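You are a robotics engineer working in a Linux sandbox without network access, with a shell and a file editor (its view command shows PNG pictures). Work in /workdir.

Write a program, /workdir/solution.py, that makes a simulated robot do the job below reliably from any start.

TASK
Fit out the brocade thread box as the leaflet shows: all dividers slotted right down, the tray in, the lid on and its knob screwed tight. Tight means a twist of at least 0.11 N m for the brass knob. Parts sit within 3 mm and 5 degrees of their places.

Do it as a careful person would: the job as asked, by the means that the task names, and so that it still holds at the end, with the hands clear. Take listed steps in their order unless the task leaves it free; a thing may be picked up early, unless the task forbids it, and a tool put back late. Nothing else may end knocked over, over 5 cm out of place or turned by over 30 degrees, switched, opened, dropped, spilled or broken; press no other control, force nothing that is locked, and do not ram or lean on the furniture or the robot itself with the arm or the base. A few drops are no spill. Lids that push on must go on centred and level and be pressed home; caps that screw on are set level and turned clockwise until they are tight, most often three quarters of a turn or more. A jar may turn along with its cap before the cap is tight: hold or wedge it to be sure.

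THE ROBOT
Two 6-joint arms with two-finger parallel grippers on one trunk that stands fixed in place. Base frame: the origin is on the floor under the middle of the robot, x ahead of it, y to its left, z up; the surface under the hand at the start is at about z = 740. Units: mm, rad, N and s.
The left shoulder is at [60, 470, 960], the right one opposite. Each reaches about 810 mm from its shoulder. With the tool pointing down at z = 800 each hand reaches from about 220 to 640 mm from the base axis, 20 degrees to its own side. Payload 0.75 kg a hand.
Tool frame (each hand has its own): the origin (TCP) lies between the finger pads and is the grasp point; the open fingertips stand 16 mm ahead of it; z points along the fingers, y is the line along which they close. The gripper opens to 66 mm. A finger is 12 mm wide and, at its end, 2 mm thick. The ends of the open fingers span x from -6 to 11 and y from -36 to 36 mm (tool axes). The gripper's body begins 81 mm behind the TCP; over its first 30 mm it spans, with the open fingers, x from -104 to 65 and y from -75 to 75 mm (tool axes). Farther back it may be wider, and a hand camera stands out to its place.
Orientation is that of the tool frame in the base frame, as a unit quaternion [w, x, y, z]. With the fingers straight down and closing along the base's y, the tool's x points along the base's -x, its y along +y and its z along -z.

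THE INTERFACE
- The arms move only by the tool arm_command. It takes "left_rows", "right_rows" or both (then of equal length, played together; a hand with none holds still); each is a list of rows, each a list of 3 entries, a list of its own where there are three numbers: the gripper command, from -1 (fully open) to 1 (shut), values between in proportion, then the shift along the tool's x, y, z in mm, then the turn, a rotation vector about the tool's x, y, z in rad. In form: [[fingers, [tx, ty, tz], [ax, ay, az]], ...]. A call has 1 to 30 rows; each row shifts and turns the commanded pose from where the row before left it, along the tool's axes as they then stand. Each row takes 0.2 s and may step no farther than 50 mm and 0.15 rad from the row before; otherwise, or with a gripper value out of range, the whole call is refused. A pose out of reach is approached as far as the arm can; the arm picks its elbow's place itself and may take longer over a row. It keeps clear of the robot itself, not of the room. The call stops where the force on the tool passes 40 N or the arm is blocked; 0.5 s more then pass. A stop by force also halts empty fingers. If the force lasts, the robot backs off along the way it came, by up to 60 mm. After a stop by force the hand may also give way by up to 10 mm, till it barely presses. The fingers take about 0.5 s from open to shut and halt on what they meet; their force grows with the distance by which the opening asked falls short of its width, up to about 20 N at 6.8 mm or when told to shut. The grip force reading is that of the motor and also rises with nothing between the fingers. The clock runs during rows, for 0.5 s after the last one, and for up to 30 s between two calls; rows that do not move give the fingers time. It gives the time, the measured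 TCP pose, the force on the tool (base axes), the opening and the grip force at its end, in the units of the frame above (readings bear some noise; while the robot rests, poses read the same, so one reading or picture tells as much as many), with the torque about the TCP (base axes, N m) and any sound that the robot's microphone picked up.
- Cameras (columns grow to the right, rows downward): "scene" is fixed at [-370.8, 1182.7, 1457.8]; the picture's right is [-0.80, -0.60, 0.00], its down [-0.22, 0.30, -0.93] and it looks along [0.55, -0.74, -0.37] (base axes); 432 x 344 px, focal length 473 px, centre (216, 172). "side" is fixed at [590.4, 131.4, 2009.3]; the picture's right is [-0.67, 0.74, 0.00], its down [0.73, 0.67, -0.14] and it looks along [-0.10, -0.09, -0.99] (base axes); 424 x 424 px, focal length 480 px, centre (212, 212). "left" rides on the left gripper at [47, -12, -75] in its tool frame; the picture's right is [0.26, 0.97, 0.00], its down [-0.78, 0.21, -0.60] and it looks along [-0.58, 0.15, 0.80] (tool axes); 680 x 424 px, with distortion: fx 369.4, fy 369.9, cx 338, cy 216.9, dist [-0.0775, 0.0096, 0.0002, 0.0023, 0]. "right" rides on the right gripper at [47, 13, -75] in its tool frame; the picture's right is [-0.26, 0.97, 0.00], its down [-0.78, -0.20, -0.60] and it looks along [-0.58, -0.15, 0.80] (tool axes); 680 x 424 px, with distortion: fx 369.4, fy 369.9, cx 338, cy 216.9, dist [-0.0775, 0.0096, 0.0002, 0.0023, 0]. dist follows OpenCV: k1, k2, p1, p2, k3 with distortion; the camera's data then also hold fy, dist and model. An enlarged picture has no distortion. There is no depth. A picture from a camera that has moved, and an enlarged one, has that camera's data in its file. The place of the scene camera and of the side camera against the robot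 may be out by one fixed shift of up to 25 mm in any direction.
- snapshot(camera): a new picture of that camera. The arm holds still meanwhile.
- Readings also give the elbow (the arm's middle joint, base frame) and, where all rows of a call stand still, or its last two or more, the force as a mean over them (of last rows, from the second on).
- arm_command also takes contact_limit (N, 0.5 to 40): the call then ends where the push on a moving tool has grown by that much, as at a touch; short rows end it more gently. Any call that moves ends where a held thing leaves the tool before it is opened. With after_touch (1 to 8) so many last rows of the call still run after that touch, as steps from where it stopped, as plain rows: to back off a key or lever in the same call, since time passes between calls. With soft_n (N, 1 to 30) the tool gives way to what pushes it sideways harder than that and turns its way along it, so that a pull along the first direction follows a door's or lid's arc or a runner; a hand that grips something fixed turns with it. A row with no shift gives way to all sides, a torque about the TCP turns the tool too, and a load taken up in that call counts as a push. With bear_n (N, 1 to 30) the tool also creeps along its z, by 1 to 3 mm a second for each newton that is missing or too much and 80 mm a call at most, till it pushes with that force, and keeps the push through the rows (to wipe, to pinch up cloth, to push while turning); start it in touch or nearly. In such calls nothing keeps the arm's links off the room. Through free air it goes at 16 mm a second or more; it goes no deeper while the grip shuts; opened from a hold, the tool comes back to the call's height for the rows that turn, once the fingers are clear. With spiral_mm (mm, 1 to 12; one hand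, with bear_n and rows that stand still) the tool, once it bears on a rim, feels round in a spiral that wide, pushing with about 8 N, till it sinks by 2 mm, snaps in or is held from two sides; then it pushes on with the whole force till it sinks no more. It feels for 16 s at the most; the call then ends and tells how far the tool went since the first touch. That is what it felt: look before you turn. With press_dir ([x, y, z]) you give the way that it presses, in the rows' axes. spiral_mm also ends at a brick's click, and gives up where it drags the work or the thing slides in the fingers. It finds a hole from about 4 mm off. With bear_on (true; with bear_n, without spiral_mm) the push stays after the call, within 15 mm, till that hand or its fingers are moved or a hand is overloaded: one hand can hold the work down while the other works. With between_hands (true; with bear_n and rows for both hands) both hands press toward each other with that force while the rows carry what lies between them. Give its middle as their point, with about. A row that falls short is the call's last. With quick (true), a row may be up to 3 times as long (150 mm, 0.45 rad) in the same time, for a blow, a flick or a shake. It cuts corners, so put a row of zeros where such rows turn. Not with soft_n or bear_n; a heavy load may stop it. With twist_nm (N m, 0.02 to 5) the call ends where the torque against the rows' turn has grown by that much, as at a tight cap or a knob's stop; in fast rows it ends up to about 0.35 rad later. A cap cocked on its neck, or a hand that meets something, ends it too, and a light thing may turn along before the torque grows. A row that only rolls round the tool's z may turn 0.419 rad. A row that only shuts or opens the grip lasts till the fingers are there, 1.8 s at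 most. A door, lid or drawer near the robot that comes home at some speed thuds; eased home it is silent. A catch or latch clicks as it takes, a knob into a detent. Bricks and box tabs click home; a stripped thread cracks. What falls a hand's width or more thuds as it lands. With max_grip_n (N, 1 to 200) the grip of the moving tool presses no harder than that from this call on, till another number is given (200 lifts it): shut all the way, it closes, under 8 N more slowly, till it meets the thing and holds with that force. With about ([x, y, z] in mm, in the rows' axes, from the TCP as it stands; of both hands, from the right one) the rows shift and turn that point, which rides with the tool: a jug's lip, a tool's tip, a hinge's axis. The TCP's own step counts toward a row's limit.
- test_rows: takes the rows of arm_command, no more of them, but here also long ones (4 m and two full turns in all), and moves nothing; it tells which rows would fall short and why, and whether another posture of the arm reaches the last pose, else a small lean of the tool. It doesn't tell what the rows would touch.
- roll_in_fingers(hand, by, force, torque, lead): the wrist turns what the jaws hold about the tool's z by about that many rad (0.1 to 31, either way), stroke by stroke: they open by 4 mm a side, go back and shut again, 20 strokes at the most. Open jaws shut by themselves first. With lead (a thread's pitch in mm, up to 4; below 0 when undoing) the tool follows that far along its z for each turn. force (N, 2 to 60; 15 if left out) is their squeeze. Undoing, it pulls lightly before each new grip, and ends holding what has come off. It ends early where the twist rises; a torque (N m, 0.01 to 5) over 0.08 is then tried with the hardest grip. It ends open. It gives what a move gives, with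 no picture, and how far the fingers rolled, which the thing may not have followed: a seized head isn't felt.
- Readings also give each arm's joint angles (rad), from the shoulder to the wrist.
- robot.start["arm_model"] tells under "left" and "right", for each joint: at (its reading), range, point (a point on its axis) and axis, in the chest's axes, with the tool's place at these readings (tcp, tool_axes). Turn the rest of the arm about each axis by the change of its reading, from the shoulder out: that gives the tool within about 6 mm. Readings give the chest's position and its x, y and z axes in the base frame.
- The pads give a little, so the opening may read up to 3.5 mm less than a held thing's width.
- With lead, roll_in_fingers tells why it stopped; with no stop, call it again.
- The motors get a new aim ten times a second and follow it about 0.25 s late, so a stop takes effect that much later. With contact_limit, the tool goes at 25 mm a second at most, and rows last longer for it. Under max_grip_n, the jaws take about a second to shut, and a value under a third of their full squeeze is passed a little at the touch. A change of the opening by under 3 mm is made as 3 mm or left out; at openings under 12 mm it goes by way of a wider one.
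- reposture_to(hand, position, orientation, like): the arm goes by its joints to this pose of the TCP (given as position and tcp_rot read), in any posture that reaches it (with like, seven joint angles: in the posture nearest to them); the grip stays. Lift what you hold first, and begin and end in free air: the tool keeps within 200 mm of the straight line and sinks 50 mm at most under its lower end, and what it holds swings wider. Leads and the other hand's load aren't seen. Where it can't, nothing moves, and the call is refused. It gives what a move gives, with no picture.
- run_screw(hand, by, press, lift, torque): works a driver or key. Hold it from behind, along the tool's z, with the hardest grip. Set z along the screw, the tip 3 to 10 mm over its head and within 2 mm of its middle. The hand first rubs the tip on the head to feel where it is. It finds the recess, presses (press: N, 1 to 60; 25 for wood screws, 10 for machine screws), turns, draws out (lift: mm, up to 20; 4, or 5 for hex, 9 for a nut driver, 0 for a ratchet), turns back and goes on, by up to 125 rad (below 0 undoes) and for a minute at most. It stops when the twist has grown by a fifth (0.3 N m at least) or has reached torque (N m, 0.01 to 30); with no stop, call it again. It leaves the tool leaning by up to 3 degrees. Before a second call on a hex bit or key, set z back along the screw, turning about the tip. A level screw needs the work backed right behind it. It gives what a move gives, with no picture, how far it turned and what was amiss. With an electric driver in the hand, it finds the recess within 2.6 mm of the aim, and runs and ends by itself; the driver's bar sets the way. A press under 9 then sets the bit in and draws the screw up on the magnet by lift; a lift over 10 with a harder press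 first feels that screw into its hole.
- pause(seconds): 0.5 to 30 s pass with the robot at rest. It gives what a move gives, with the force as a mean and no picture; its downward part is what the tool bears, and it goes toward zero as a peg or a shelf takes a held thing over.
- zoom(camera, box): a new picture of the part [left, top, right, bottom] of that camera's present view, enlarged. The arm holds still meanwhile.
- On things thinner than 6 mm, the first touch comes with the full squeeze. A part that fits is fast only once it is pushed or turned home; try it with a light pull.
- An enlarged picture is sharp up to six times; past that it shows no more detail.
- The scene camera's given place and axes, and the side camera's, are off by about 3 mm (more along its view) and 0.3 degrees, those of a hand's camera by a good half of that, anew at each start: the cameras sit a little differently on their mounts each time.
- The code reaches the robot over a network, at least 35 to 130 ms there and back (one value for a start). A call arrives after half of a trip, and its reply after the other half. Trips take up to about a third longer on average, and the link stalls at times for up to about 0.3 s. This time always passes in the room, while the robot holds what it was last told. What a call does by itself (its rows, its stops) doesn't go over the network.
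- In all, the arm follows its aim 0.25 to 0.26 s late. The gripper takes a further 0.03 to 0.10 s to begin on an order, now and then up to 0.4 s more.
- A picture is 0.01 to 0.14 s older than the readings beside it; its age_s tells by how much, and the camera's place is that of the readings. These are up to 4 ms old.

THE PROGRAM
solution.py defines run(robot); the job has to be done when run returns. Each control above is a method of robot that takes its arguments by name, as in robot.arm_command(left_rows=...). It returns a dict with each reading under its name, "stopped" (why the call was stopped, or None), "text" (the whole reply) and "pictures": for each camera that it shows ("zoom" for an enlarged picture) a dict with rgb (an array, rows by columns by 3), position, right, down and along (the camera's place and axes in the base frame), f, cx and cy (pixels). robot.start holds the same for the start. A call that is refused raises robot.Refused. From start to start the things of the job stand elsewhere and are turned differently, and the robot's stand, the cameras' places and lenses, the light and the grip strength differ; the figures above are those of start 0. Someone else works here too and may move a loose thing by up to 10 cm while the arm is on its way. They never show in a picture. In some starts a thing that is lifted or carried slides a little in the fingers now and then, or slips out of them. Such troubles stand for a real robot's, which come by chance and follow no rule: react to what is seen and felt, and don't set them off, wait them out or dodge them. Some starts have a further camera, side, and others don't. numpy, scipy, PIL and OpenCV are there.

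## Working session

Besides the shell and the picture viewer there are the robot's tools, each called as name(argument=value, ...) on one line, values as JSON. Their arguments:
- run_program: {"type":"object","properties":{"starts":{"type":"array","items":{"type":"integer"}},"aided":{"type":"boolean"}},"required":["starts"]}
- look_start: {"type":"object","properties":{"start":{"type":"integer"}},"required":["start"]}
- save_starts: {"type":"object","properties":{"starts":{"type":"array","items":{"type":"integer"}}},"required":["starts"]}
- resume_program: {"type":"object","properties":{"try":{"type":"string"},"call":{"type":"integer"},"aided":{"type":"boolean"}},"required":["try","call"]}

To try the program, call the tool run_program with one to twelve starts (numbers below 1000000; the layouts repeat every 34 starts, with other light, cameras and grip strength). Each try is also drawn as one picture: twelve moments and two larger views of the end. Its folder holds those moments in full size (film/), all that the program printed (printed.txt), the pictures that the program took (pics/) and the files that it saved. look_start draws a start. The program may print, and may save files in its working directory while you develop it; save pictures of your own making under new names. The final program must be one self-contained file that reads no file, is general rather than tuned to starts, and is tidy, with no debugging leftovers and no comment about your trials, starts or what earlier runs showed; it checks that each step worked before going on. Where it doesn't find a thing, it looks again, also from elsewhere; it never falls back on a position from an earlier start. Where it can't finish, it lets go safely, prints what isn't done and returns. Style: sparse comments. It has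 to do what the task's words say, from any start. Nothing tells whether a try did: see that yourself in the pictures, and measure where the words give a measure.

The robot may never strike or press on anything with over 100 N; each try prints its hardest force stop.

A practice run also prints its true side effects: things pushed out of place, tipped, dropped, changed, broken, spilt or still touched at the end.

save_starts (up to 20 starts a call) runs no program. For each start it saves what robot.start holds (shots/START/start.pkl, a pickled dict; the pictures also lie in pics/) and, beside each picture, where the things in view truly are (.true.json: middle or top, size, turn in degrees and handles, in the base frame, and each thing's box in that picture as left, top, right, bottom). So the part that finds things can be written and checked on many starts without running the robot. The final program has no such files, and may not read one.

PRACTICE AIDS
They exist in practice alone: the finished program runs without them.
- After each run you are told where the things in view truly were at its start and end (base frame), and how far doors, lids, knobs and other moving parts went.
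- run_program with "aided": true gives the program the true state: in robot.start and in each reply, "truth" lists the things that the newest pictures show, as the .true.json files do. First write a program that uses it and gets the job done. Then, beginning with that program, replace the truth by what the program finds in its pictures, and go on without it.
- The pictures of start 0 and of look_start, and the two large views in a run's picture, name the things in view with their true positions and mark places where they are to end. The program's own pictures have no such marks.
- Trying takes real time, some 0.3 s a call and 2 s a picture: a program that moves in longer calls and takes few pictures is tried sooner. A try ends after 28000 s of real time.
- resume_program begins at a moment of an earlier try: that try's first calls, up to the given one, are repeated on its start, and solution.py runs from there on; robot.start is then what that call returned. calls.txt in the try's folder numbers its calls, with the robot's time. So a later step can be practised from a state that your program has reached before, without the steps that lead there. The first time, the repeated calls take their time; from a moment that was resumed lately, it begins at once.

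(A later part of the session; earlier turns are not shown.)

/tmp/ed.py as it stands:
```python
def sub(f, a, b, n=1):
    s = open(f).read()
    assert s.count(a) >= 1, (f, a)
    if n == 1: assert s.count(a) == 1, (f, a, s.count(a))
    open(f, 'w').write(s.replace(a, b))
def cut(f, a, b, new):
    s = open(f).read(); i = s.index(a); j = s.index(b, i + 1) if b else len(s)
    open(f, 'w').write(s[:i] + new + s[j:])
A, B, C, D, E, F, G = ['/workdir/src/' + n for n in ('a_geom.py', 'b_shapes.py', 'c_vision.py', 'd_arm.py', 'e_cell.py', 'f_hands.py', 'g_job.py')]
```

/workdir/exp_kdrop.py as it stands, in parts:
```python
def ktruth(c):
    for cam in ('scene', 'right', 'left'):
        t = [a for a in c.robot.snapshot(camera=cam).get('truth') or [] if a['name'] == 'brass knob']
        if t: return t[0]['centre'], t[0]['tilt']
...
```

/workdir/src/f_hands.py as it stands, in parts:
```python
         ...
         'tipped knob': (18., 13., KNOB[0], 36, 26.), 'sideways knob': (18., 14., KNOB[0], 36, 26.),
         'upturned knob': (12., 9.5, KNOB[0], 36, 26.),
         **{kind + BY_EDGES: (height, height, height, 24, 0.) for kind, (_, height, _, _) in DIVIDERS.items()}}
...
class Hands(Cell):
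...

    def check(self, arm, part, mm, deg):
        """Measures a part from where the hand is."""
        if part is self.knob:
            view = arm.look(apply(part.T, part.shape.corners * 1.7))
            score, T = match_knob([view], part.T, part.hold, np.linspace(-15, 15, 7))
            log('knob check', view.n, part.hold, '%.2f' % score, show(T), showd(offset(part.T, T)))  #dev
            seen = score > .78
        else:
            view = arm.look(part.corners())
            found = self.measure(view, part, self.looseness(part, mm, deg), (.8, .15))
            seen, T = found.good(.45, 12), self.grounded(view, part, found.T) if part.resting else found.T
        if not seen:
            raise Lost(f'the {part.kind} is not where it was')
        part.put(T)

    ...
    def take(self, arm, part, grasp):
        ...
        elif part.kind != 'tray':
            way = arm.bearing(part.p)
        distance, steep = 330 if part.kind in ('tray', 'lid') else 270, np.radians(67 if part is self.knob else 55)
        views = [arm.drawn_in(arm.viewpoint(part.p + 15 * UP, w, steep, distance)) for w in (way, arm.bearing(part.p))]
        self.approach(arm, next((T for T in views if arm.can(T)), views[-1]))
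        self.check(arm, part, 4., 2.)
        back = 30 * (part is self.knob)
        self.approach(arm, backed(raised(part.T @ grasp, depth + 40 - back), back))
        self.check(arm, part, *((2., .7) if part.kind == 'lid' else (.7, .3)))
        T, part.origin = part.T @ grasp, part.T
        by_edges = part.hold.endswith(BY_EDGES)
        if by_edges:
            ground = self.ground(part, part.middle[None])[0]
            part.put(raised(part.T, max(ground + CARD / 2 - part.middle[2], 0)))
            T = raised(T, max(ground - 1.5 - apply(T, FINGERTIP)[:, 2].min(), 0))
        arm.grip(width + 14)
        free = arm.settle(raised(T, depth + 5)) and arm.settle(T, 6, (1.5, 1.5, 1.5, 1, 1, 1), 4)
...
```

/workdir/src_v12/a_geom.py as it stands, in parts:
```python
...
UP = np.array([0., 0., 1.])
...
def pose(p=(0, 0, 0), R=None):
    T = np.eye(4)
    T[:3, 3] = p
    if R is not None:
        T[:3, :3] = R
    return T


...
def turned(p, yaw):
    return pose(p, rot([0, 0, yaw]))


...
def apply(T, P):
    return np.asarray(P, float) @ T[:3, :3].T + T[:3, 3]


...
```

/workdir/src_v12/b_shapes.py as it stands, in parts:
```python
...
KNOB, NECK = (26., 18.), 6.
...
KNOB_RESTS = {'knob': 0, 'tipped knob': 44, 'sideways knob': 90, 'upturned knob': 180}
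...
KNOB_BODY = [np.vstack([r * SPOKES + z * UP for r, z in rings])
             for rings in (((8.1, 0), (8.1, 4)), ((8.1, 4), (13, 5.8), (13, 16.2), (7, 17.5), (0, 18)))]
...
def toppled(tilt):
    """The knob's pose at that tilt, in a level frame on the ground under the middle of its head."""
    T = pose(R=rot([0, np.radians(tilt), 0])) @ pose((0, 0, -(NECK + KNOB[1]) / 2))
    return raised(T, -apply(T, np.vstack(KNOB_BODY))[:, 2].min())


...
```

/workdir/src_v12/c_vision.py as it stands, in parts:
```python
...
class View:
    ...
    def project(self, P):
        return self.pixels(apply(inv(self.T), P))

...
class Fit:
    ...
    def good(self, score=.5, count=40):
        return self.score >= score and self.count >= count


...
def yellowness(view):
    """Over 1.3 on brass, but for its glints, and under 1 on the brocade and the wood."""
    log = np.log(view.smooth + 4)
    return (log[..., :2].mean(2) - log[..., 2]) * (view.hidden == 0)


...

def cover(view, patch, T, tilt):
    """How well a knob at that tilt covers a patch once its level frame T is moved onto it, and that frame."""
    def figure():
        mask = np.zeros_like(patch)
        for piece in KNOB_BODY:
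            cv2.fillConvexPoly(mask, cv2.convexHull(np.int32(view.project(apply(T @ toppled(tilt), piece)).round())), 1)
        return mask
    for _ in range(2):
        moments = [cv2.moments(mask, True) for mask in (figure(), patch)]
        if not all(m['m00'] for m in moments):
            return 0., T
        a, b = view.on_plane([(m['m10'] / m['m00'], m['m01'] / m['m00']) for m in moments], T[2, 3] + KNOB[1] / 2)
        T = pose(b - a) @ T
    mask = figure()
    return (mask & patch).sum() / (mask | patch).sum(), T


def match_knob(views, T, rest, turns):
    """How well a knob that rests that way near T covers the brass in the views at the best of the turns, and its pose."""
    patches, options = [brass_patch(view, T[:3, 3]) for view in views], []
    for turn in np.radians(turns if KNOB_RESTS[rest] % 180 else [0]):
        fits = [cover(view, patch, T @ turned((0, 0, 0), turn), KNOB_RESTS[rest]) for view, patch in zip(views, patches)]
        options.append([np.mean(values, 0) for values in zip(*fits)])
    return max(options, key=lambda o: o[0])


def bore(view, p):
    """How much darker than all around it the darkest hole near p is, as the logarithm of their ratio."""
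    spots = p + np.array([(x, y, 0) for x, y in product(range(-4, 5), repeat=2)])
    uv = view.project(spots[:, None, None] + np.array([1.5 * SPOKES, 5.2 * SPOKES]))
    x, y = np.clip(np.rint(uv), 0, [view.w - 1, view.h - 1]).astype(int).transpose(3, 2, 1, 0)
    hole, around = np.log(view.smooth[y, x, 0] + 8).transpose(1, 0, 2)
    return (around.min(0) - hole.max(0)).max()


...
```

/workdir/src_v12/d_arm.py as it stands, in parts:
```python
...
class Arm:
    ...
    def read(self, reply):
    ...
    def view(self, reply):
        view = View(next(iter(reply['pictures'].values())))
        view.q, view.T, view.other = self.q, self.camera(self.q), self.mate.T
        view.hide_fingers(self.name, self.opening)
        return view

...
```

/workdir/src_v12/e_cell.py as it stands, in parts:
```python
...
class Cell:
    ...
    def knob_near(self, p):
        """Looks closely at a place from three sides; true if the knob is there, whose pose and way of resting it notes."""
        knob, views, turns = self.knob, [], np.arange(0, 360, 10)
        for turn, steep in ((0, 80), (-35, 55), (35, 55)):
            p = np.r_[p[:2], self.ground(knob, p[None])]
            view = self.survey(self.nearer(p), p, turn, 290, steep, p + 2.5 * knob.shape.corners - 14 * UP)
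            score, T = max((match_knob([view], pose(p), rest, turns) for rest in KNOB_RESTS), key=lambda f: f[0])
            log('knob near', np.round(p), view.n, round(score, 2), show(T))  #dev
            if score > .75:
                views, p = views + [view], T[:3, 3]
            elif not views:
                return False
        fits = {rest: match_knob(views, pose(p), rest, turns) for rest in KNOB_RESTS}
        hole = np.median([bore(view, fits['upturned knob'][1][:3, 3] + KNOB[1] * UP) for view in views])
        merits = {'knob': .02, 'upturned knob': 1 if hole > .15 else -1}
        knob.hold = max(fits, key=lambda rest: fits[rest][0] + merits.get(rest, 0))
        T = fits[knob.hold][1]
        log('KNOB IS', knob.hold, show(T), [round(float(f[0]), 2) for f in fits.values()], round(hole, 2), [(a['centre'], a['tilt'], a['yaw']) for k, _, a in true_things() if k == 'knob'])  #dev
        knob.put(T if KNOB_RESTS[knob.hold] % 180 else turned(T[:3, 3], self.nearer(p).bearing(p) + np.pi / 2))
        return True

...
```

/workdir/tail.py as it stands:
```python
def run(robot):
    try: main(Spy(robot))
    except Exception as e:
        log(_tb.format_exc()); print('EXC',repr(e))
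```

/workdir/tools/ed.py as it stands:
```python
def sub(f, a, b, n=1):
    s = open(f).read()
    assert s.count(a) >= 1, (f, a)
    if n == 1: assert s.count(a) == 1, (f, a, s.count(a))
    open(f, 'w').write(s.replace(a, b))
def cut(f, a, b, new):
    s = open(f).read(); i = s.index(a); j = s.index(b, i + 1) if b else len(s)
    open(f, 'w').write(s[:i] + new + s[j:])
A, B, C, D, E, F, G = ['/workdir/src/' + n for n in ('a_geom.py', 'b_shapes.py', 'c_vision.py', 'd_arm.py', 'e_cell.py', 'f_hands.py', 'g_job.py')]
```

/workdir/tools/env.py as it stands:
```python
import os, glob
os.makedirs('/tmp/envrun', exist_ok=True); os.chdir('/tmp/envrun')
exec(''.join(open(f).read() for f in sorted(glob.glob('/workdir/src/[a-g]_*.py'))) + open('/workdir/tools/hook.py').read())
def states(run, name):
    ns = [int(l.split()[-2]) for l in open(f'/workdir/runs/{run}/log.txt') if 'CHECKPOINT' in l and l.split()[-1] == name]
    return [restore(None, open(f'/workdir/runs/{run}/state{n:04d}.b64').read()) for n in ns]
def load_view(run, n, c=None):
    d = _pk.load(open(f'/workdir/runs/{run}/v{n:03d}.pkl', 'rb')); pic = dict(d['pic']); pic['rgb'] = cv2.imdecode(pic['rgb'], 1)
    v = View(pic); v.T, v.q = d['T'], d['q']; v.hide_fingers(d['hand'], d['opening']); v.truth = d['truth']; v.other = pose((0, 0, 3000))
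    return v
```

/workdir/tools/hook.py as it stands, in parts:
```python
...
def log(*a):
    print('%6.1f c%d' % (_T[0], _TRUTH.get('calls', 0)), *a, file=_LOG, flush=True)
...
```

View /tmp/m.png

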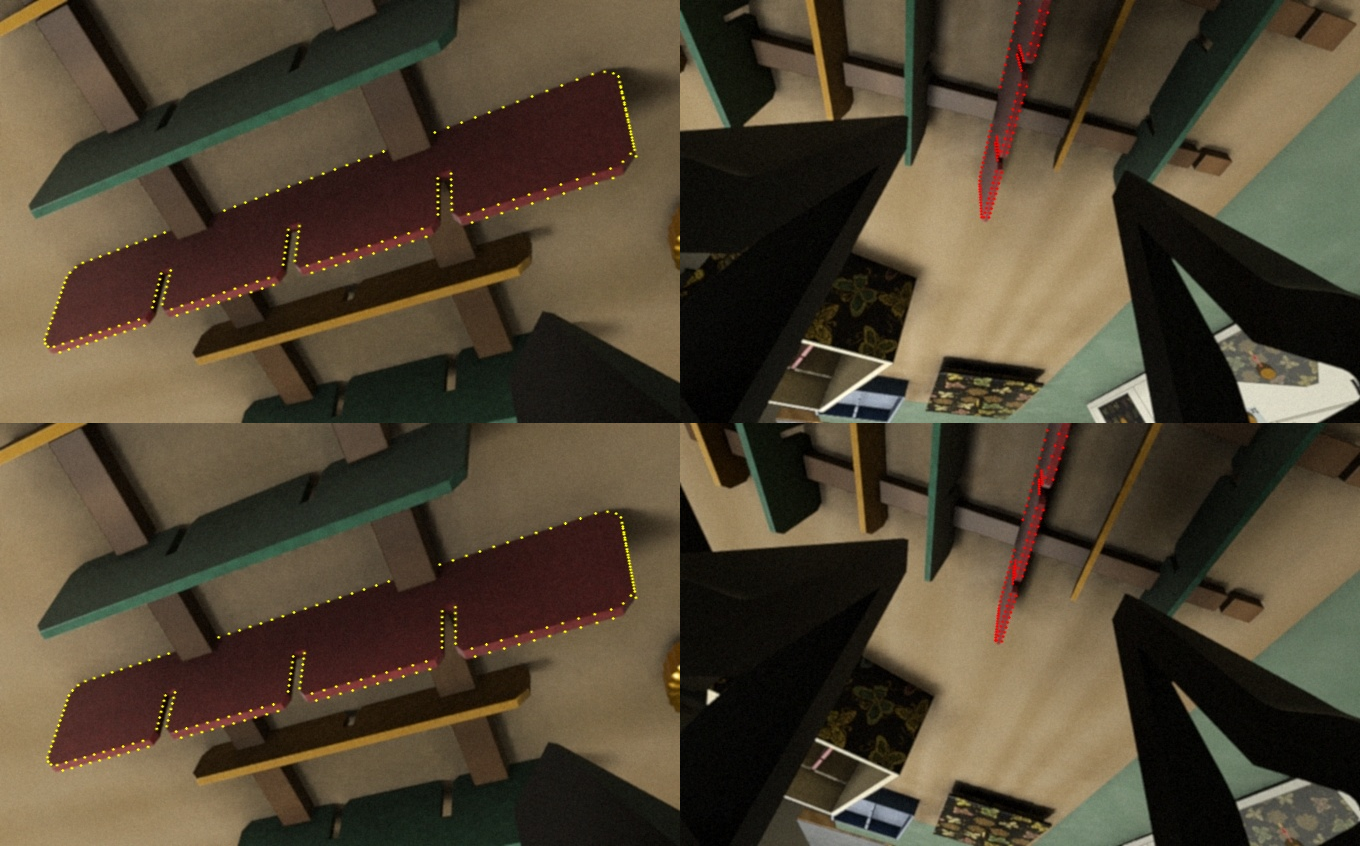

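```bash
cd /workdir && cat > /tmp/kv.py <<'EOF'
exec(open('/workdir/tools/env.py').read())
import re, sys
if len(sys.argv) > 1: exec(open(sys.argv[1]).read())
rows = []; ims = []
for f in sorted(glob.glob('/workdir/runs/07[4789]*/log.txt')) + sorted(glob.glob('/workdir/runs/08*/log.txt')):
    run = f.split('/')[-2]; L = open(f).read()
    items = [(int(n), np.array(p.split(), float)) for p, n in re.findall(r'knob near \[([^\]]+)\] (\d+)', L)]
    items += [(int(n), np.array(p.split(), float)) for n, p in re.findall(r'knob check (\d+) [a-z ]+ [\d.]+ \[([^\]]+)\]', L)]
    for n, p in items:
        v = load_view(run, n); t = [a for a in v.truth or [] if a['name'] == 'brass knob']
        if not t: continue
        rest = min(KNOB_RESTS, key=lambda k: abs(KNOB_RESTS[k] - t[0]['tilt']))
        fits = {r: match_knob([v], pose(p), r, np.arange(0, 360, 15) if rest != 'knob' or r == 'knob' else [0]) for r in KNOB_RESTS}
        s, T = fits[rest]; others = max(f[0] for r, f in fits.items() if r != rest and {r, rest} != {'knob', 'upturned knob'})
        patch = brass_patch(v, p)
        im = v.rgb[:, :, ::-1].astype(np.uint8).copy()
        cv2.drawContours(im, cv2.findContours(patch, cv2.RETR_EXTERNAL, cv2.CHAIN_APPROX_NONE)[0], -1, (255, 0, 0), 2)
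        for piece in KNOB_BODY: cv2.polylines(im, [cv2.convexHull(np.int32(v.project(apply(T @ toppled(KNOB_RESTS[rest]), piece))))], True, (0, 255, 0), 1)
        im = cv2.resize(im, (340, 212), interpolation=cv2.INTER_AREA); cv2.putText(im, '%s %d %.2f' % (run[:3] + run[-4:], n, s), (3, 16), 0, .5, (255, 255, 0))
        rows.append((s, s - others, rest, run, n, im))
for rest in KNOB_RESTS:
    r = [x for x in rows if x[2] == rest]
    print(rest, len(r), 'IoU', np.round(np.percentile([x[0] for x in r], [0, 5, 25, 50]), 2), 'margin', np.round(np.percentile([x[1] for x in r], [0, 25, 50]), 2))
ims = [x[5] for x in sorted(rows, key=lambda x: x[0])[:16]]
cv2.imwrite('/tmp/m.png', np.vstack([np.hstack(ims[i:i + 4]) for i in range(0, len(ims), 4)]))
EOF
cat > /tmp/p2.py <<'EOF'
def brass_patch(view, p):
    def outlines(mask, operation):
        return cv2.findContours(cv2.morphologyEx(mask, operation, disc), cv2.RETR_EXTERNAL, cv2.CHAIN_APPROX_NONE)[0]
    def filled(outlines):
        return cv2.drawContours(np.zeros_like(mask), outlines, -1, 1, -1)
    n = int(7 * view.f[0] / np.linalg.norm(view.T[:3, 3] - p)) | 1
    disc, aim = cv2.getStructuringElement(cv2.MORPH_ELLIPSE, (n, n)), view.project(p + KNOB[1] / 2 * UP).tolist()
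    mask = cv2.medianBlur(np.uint8(yellowness(view) > np.interp(view.smooth[..., 0], (15, 45), (.95, 1.15))), 7)
    nearest = sorted(outlines(mask, cv2.MORPH_CLOSE), key=lambda o: cv2.pointPolygonTest(o, aim, True) + cv2.contourArea(o) ** .5)[-1:]
    mask = filled(nearest) | filled([cv2.convexHull(o) for o in nearest]) & (view.smooth[..., 0] > 220)
    return cv2.morphologyEx(filled(outlines(mask, cv2.MORPH_CLOSE)), cv2.MORPH_OPEN, disc)
EOF
python3 /tmp/kv.py; python3 /tmp/kv.py /tmp/p2.py
```

```text
knob 122 IoU [0.25 0.32 0.91 0.93] margin [-0.08  0.    0.04]
tipped knob 5 IoU [0.89 0.91 0.95 0.96] margin [0.03 0.03 0.03]
sideways knob 40 IoU [0.79 0.85 0.88 0.91] margin [-0.01  0.05  0.12]
upturned knob 10 IoU [0.9  0.91 0.92 0.93] margin [0.   0.01 0.02]
knob 122 IoU [0.82 0.83 0.91 0.93] margin [-0.06  0.    0.04]
tipped knob 5 IoU [0.89 0.91 0.95 0.96] margin [0.03 0.03 0.03]
sideways knob 40 IoU [0.79 0.85 0.89 0.91] margin [-0.01  0.05  0.12]
upturned knob 10 IoU [0.9  0.91 0.92 0.93] margin [0.   0.01 0.02]
```

View /tmp/m.png

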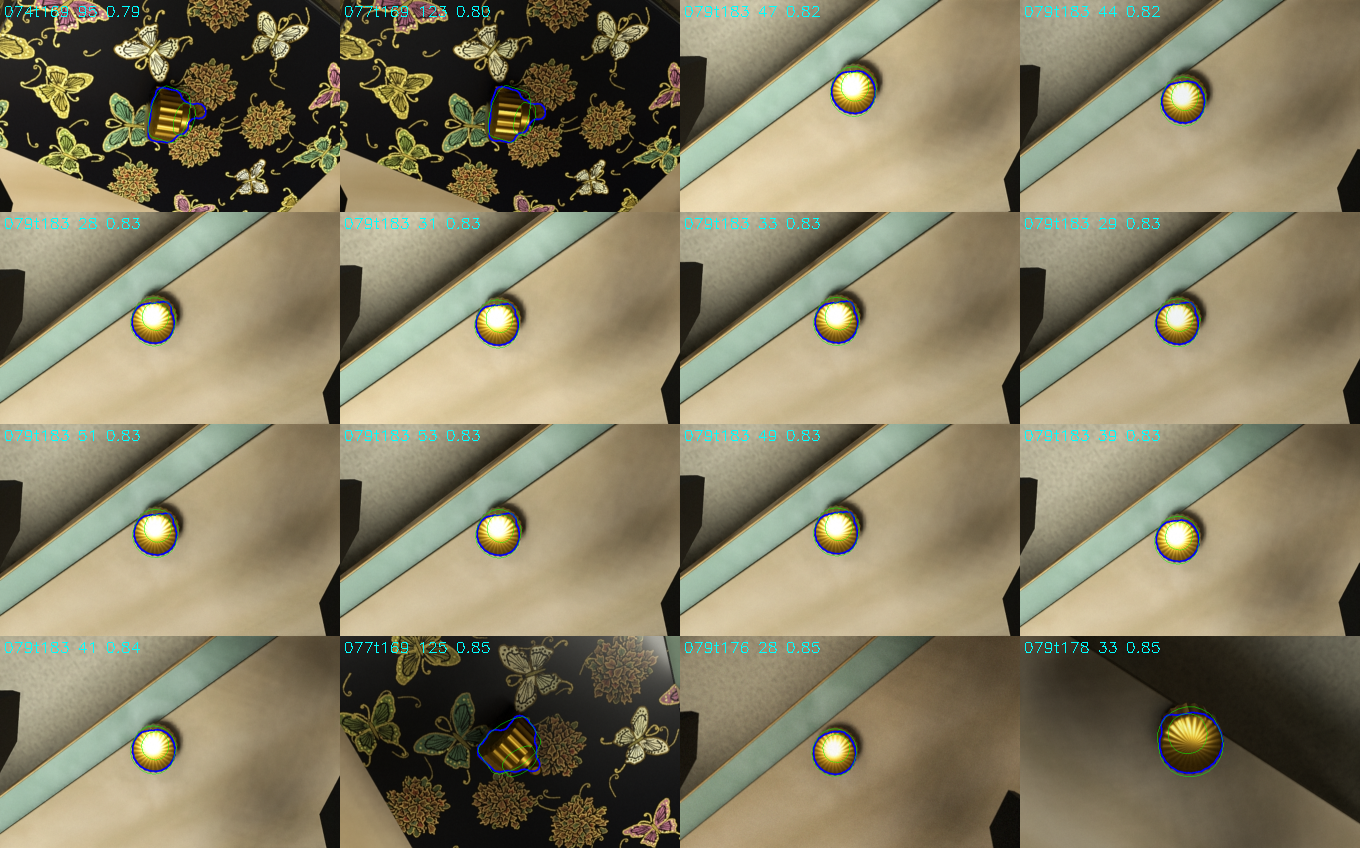

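```bash
cd /workdir && sed 's|    mask = cv2.medianBlur.*|    yellow = yellowness(view)\n    least = np.clip(np.percentile(yellow, 80) + ADD, .8, 1.15)\n    mask = cv2.medianBlur(np.uint8(yellow > np.minimum(least, np.interp(view.smooth[..., 0], (15, 45), (.95, 1.15)))), 7)|' /tmp/p2.py > /tmp/p3.py; echo "ADD=.45" >> /tmp/p3.py; python3 /tmp/kv.py /tmp/p3.py; grep -h "KNOB IS" runs/079*/log.txt | cut -c1-140
```

```text
knob 122 IoU [0.48 0.89 0.93 0.96] margin [-0.02  0.04  0.06]
tipped knob 5 IoU [0.94 0.94 0.96 0.96] margin [0.03 0.03 0.04]
sideways knob 40 IoU [0.8  0.84 0.9  0.92] margin [-0.01  0.04  0.11]
upturned knob 10 IoU [0.91 0.92 0.95 0.96] margin [-0.    0.02  0.03]
 190.2 c97 KNOB IS knob [391.2   2.5 743.7] yaw 0.0 tilt 0.0 [0.91, 0.89, 0.87, 0.92] -0.28 [([380.0, 1.0, 755.0], 0, 113.0)]
 175.4 c96 KNOB IS knob [ 271.5 -155.2  744.8] yaw 0.0 tilt 0.0 [0.92, 0.9, 0.84, 0.94] -0.33 [([275.0, -155.0, 755.0], 0, -25.0)]
 178.2 c96 KNOB IS knob [ 366.5 -114.3  745.8] yaw 0.0 tilt 0.0 [0.9, 0.89, 0.85, 0.92] -0.26 [([371.0, -111.0, 755.0], 0, 158.0)]
 178.3 c96 KNOB IS knob [321.2 -44.6 744.7] yaw 0.0 tilt 0.0 [0.93, 0.91, 0.85, 0.95] -0.38 [([322.0, -47.0, 755.0], 0, -151.0)]
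 179.7 c96 KNOB IS knob [313.1 -60.9 745.1] yaw 0.0 tilt 0.0 [0.95, 0.92, 0.85, 0.96] -0.32 [([314.0, -63.0, 755.0], 0, 37.0)]
 176.9 c96 KNOB IS knob [330.8 -15.7 746.6] yaw 0.0 tilt 0.0 [0.92, 0.9, 0.87, 0.93] -0.33 [([334.0, -16.0, 755.0], 0, -25.0)]
 180.5 c96 KNOB IS knob [347.7 -39.9 745.1] yaw 0.0 tilt 0.0 [0.94, 0.92, 0.85, 0.95] -0.37 [([349.0, -36.0, 755.0], 0, 112.0)]
 275.1 c146 KNOB IS knob [467.5 -73.6 744.3] yaw 0.0 tilt 0.0 [0.95, 0.93, 0.88, 0.96] -0.29 [([459.0, -69.0, 755.0], 0, -18.0)]
 185.3 c96 KNOB IS knob [453.5 -66.5 745.1] yaw 0.0 tilt 0.0 [0.94, 0.92, 0.87, 0.95] -0.32 [([453.0, -65.0, 755.0], 0, 70.0)]
 182.9 c96 KNOB IS knob [407.1 -35.5 744.8] yaw 0.0 tilt 0.0 [0.95, 0.93, 0.87, 0.95] -0.23 [([402.0, -36.0, 755.0], 0, -104.0)]
 183.0 c96 KNOB IS knob [395.9   7.8 745.1] yaw 0.0 tilt 0.0 [0.92, 0.9, 0.88, 0.92] -0.16 [([393.0, 8.0, 755.0], 0, 88.0)]
```

View /tmp/m.png

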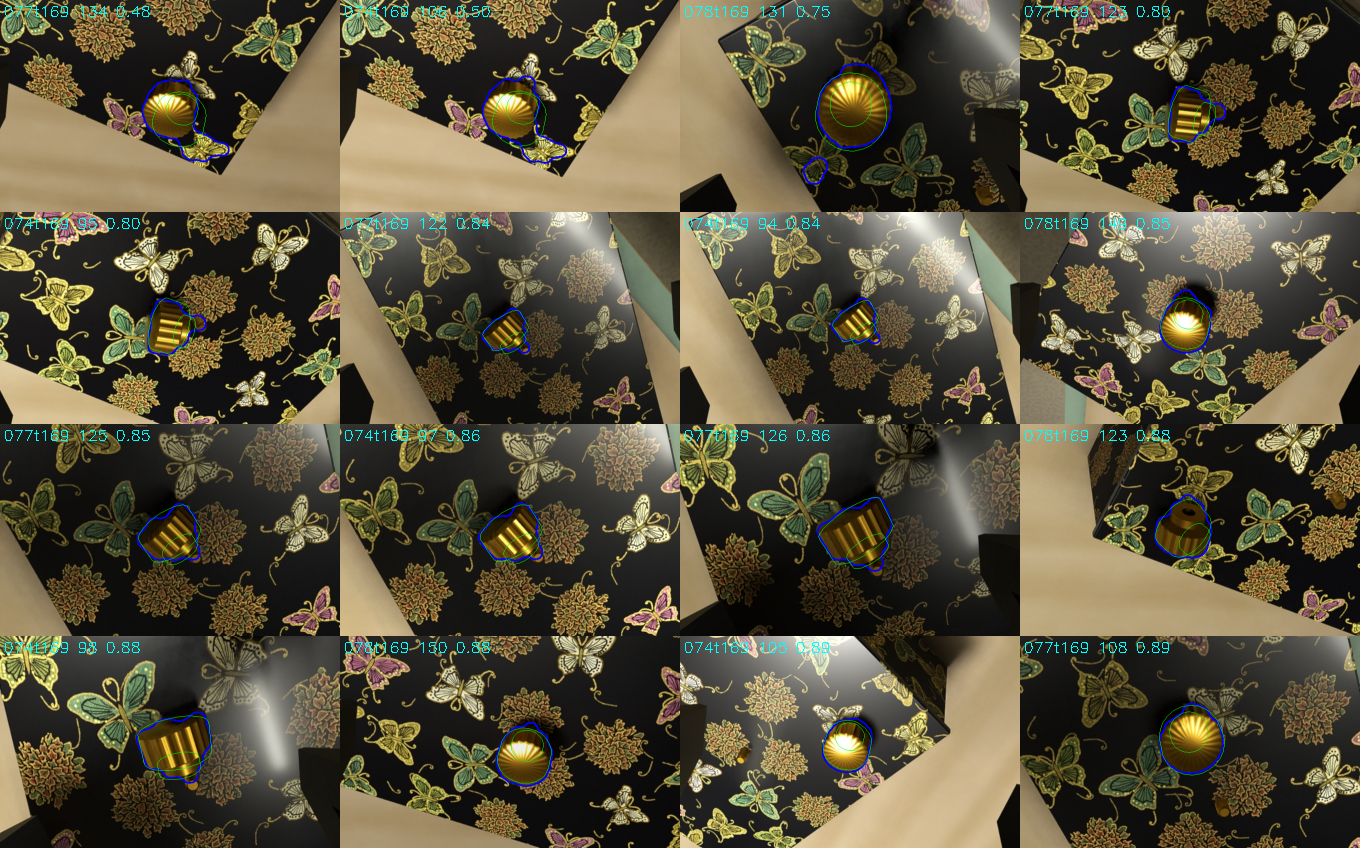

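```bash
cd /workdir && grep "knob near" runs/079_start184/log.txt | cut -c1-120; cat > /tmp/e4.py <<'EOF'
exec(open('/workdir/tools/ed.py').read())
cut(C, 'def brass_patch(view, p):', 'def cover(', '''def brass_patches(view, p):
    """The brass nearest to a knob at p in a close view, with glints filled in and thin parts taken off; scant, then ample."""
    def outlines(mask):
        return cv2.findContours(cv2.morphologyEx(mask, cv2.MORPH_CLOSE, disc), cv2.RETR_EXTERNAL, cv2.CHAIN_APPROX_NONE)[0]

    def filled(shapes):
        return cv2.drawContours(np.zeros_like(view.hidden), shapes, -1, 1, -1)
    n = int(7 * view.f[0] / np.linalg.norm(view.T[:3, 3] - p)) | 1
    disc, aim = cv2.getStructuringElement(cv2.MORPH_ELLIPSE, (n, n)), view.project(p + KNOB[1] / 2 * UP).tolist()
    red = view.smooth[..., 0]
    for least in (np.interp(red, (15, 45), (.95, 1.15)), .85):
        found = outlines(cv2.medianBlur(np.uint8(yellowness(view) > least), 7))
        found = sorted(found, key=lambda o: cv2.pointPolygonTest(o, aim, True) + cv2.contourArea(o) ** .5)[-1:]
        glints = filled([cv2.convexHull(o) for o in found]) & (red > 220)
        yield cv2.morphologyEx(filled(outlines(filled(found) | glints)), cv2.MORPH_OPEN, disc)


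''')
cut(C, 'def match_knob(', 'def bore(', '''def match_knob(views, T, rest, turns):
    """How well a knob that rests that way near T covers the brass in the views at the best of the turns, and its pose."""
    patches, tilt, options = [list(brass_patches(view, T[:3, 3])) for view in views], KNOB_RESTS[rest], []
    for turn in np.radians(turns if tilt % 180 else [0]):
        fits = [max((cover(view, patch, T @ turned((0, 0, 0), turn), tilt) for patch in both), key=lambda f: f[0])
                for view, both in zip(views, patches)]
        options.append([np.mean(values, 0) for values in zip(*fits)])
    return max(options, key=lambda o: o[0])


''')
sub(E, '''            if score > .75:
                views, p = views + [view], T[:3, 3]
            elif not views:
                return False
''', '''            if score > .72:
                views, p = views + [view], T[:3, 3]
            elif not views and (turn or score < .1):
                return False
''')
sub(E, "merits = {'knob': .02, ", "merits = {'knob': .02 if knob in self.things else 2, ")
sub(F, "seen = score > .78", "seen = score > .72")
sub(F, "def check(self, arm, part, mm, deg):", "def check(self, arm, part, mm, deg, least=.45):")
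sub(F, "found.good(.45, 12), self.grounded", "found.good(least, 12), self.grounded")
sub(F, "self.check(arm, part, *((2., .7) if part.kind == 'lid' else (.7, .3)))", "self.check(arm, part, *((2., .7) if part.kind == 'lid' else (.7, .3)), least=.3)")
EOF
python3 /tmp/e4.py; sed -i 's/patch = brass_patch(v, p)/patch = next(brass_patches(v, p))/' /tmp/kv.py; time python3 /tmp/kv.py; grep -h -B2 "LOST the \(tray\|lid\|long\|cross\|low\) is not where" runs/0[3-7]*/log.txt | grep "fit v" | awk '{print $5, $6}' | tr '\n' ';'
```

```text
 265.9 c140 knob near [475. -66. 744.] 44 0.95 [468.8 -72.9 744.3] yaw 0.0 tilt 0.0
 270.0 c143 knob near [469. -73. 744.] 45 0.97 [467.2 -73.7 744.3] yaw 0.0 tilt 0.0
 275.1 c146 knob near [467. -74. 744.] 46 0.96 [467.4 -73.2 744.3] yaw 0.0 tilt 0.0
knob 122 IoU [0.89 0.9  0.94 0.96] margin [-0.02  0.04  0.06]
tipped knob 5 IoU [0.94 0.95 0.96 0.96] margin [0.03 0.03 0.03]
sideways knob 40 IoU [0.79 0.85 0.9  0.92] margin [-0.01  0.04  0.09]
upturned knob 10 IoU [0.92 0.93 0.95 0.96] margin [-0.01  0.02  0.03]
long 0.55/132/207;long 0.31/50/110;long 0.54/132/209;long 0.36/56/105;long 0.79/198/206;long 0.43/72/114;long 0.80/201/207;long 0.40/58/115;long 0.80/198/206;long 0.40/62/116;long 0.80/202/207;long 0.41/64/118;long 0.80/198/207;long 0.39/62/116;long 0.80/200/207;long 0.41/64/117;
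real	1m2.270s
user	1m0.768s
sys	0m1.911s
```

```bash
cd /workdir && ls && wc -l src/*.py && cat mkfinal.sh mk.sh
```

```text
__pycache__
begin.py
exp.py
exp2.py
exp3.py
exp4.py
exp5.py
exp6.py
exp7.py
exp8.py
exp9.py
exp_close.py
exp_cycle.py
exp_cycle2.py
exp_cycle3.py
exp_drop.py
exp_fin.py
exp_jerk.py
exp_kdrop.py
exp_knob.py
exp_low.py
exp_peek.py
exp_rec.py
exp_right.py
exp_slip.py
final_a.py
lib0.py
mk.sh
mkfinal.sh
pics
runs
shots
solution.py
src
src_v1
src_v10
src_v11
src_v12
src_v2
src_v3
src_v4
src_v5
src_v6
src_v7
src_v8
src_v9
src_v9_keep
start0
tail.py
tools
   113 src/a_geom.py
   192 src/b_shapes.py
   337 src/c_vision.py
   293 src/d_arm.py
   366 src/e_cell.py
   559 src/f_hands.py
   441 src/g_job.py
  2301 total
#!/bin/sh
cd /workdir; cat src/[a-g]_*.py | grep -v '#dev' > solution.py; python3 -m py_compile solution.py
#!/bin/sh
# usage: mk.sh [expfile] [statefile]
cd /workdir; cat src/[a-g]_*.py tools/hook.py ${1:-exp.py} tail.py > solution.py
[ -n "$2" ] && echo "STATE='$(cat $2)'" >> solution.py
python3 -m py_compile solution.py
```

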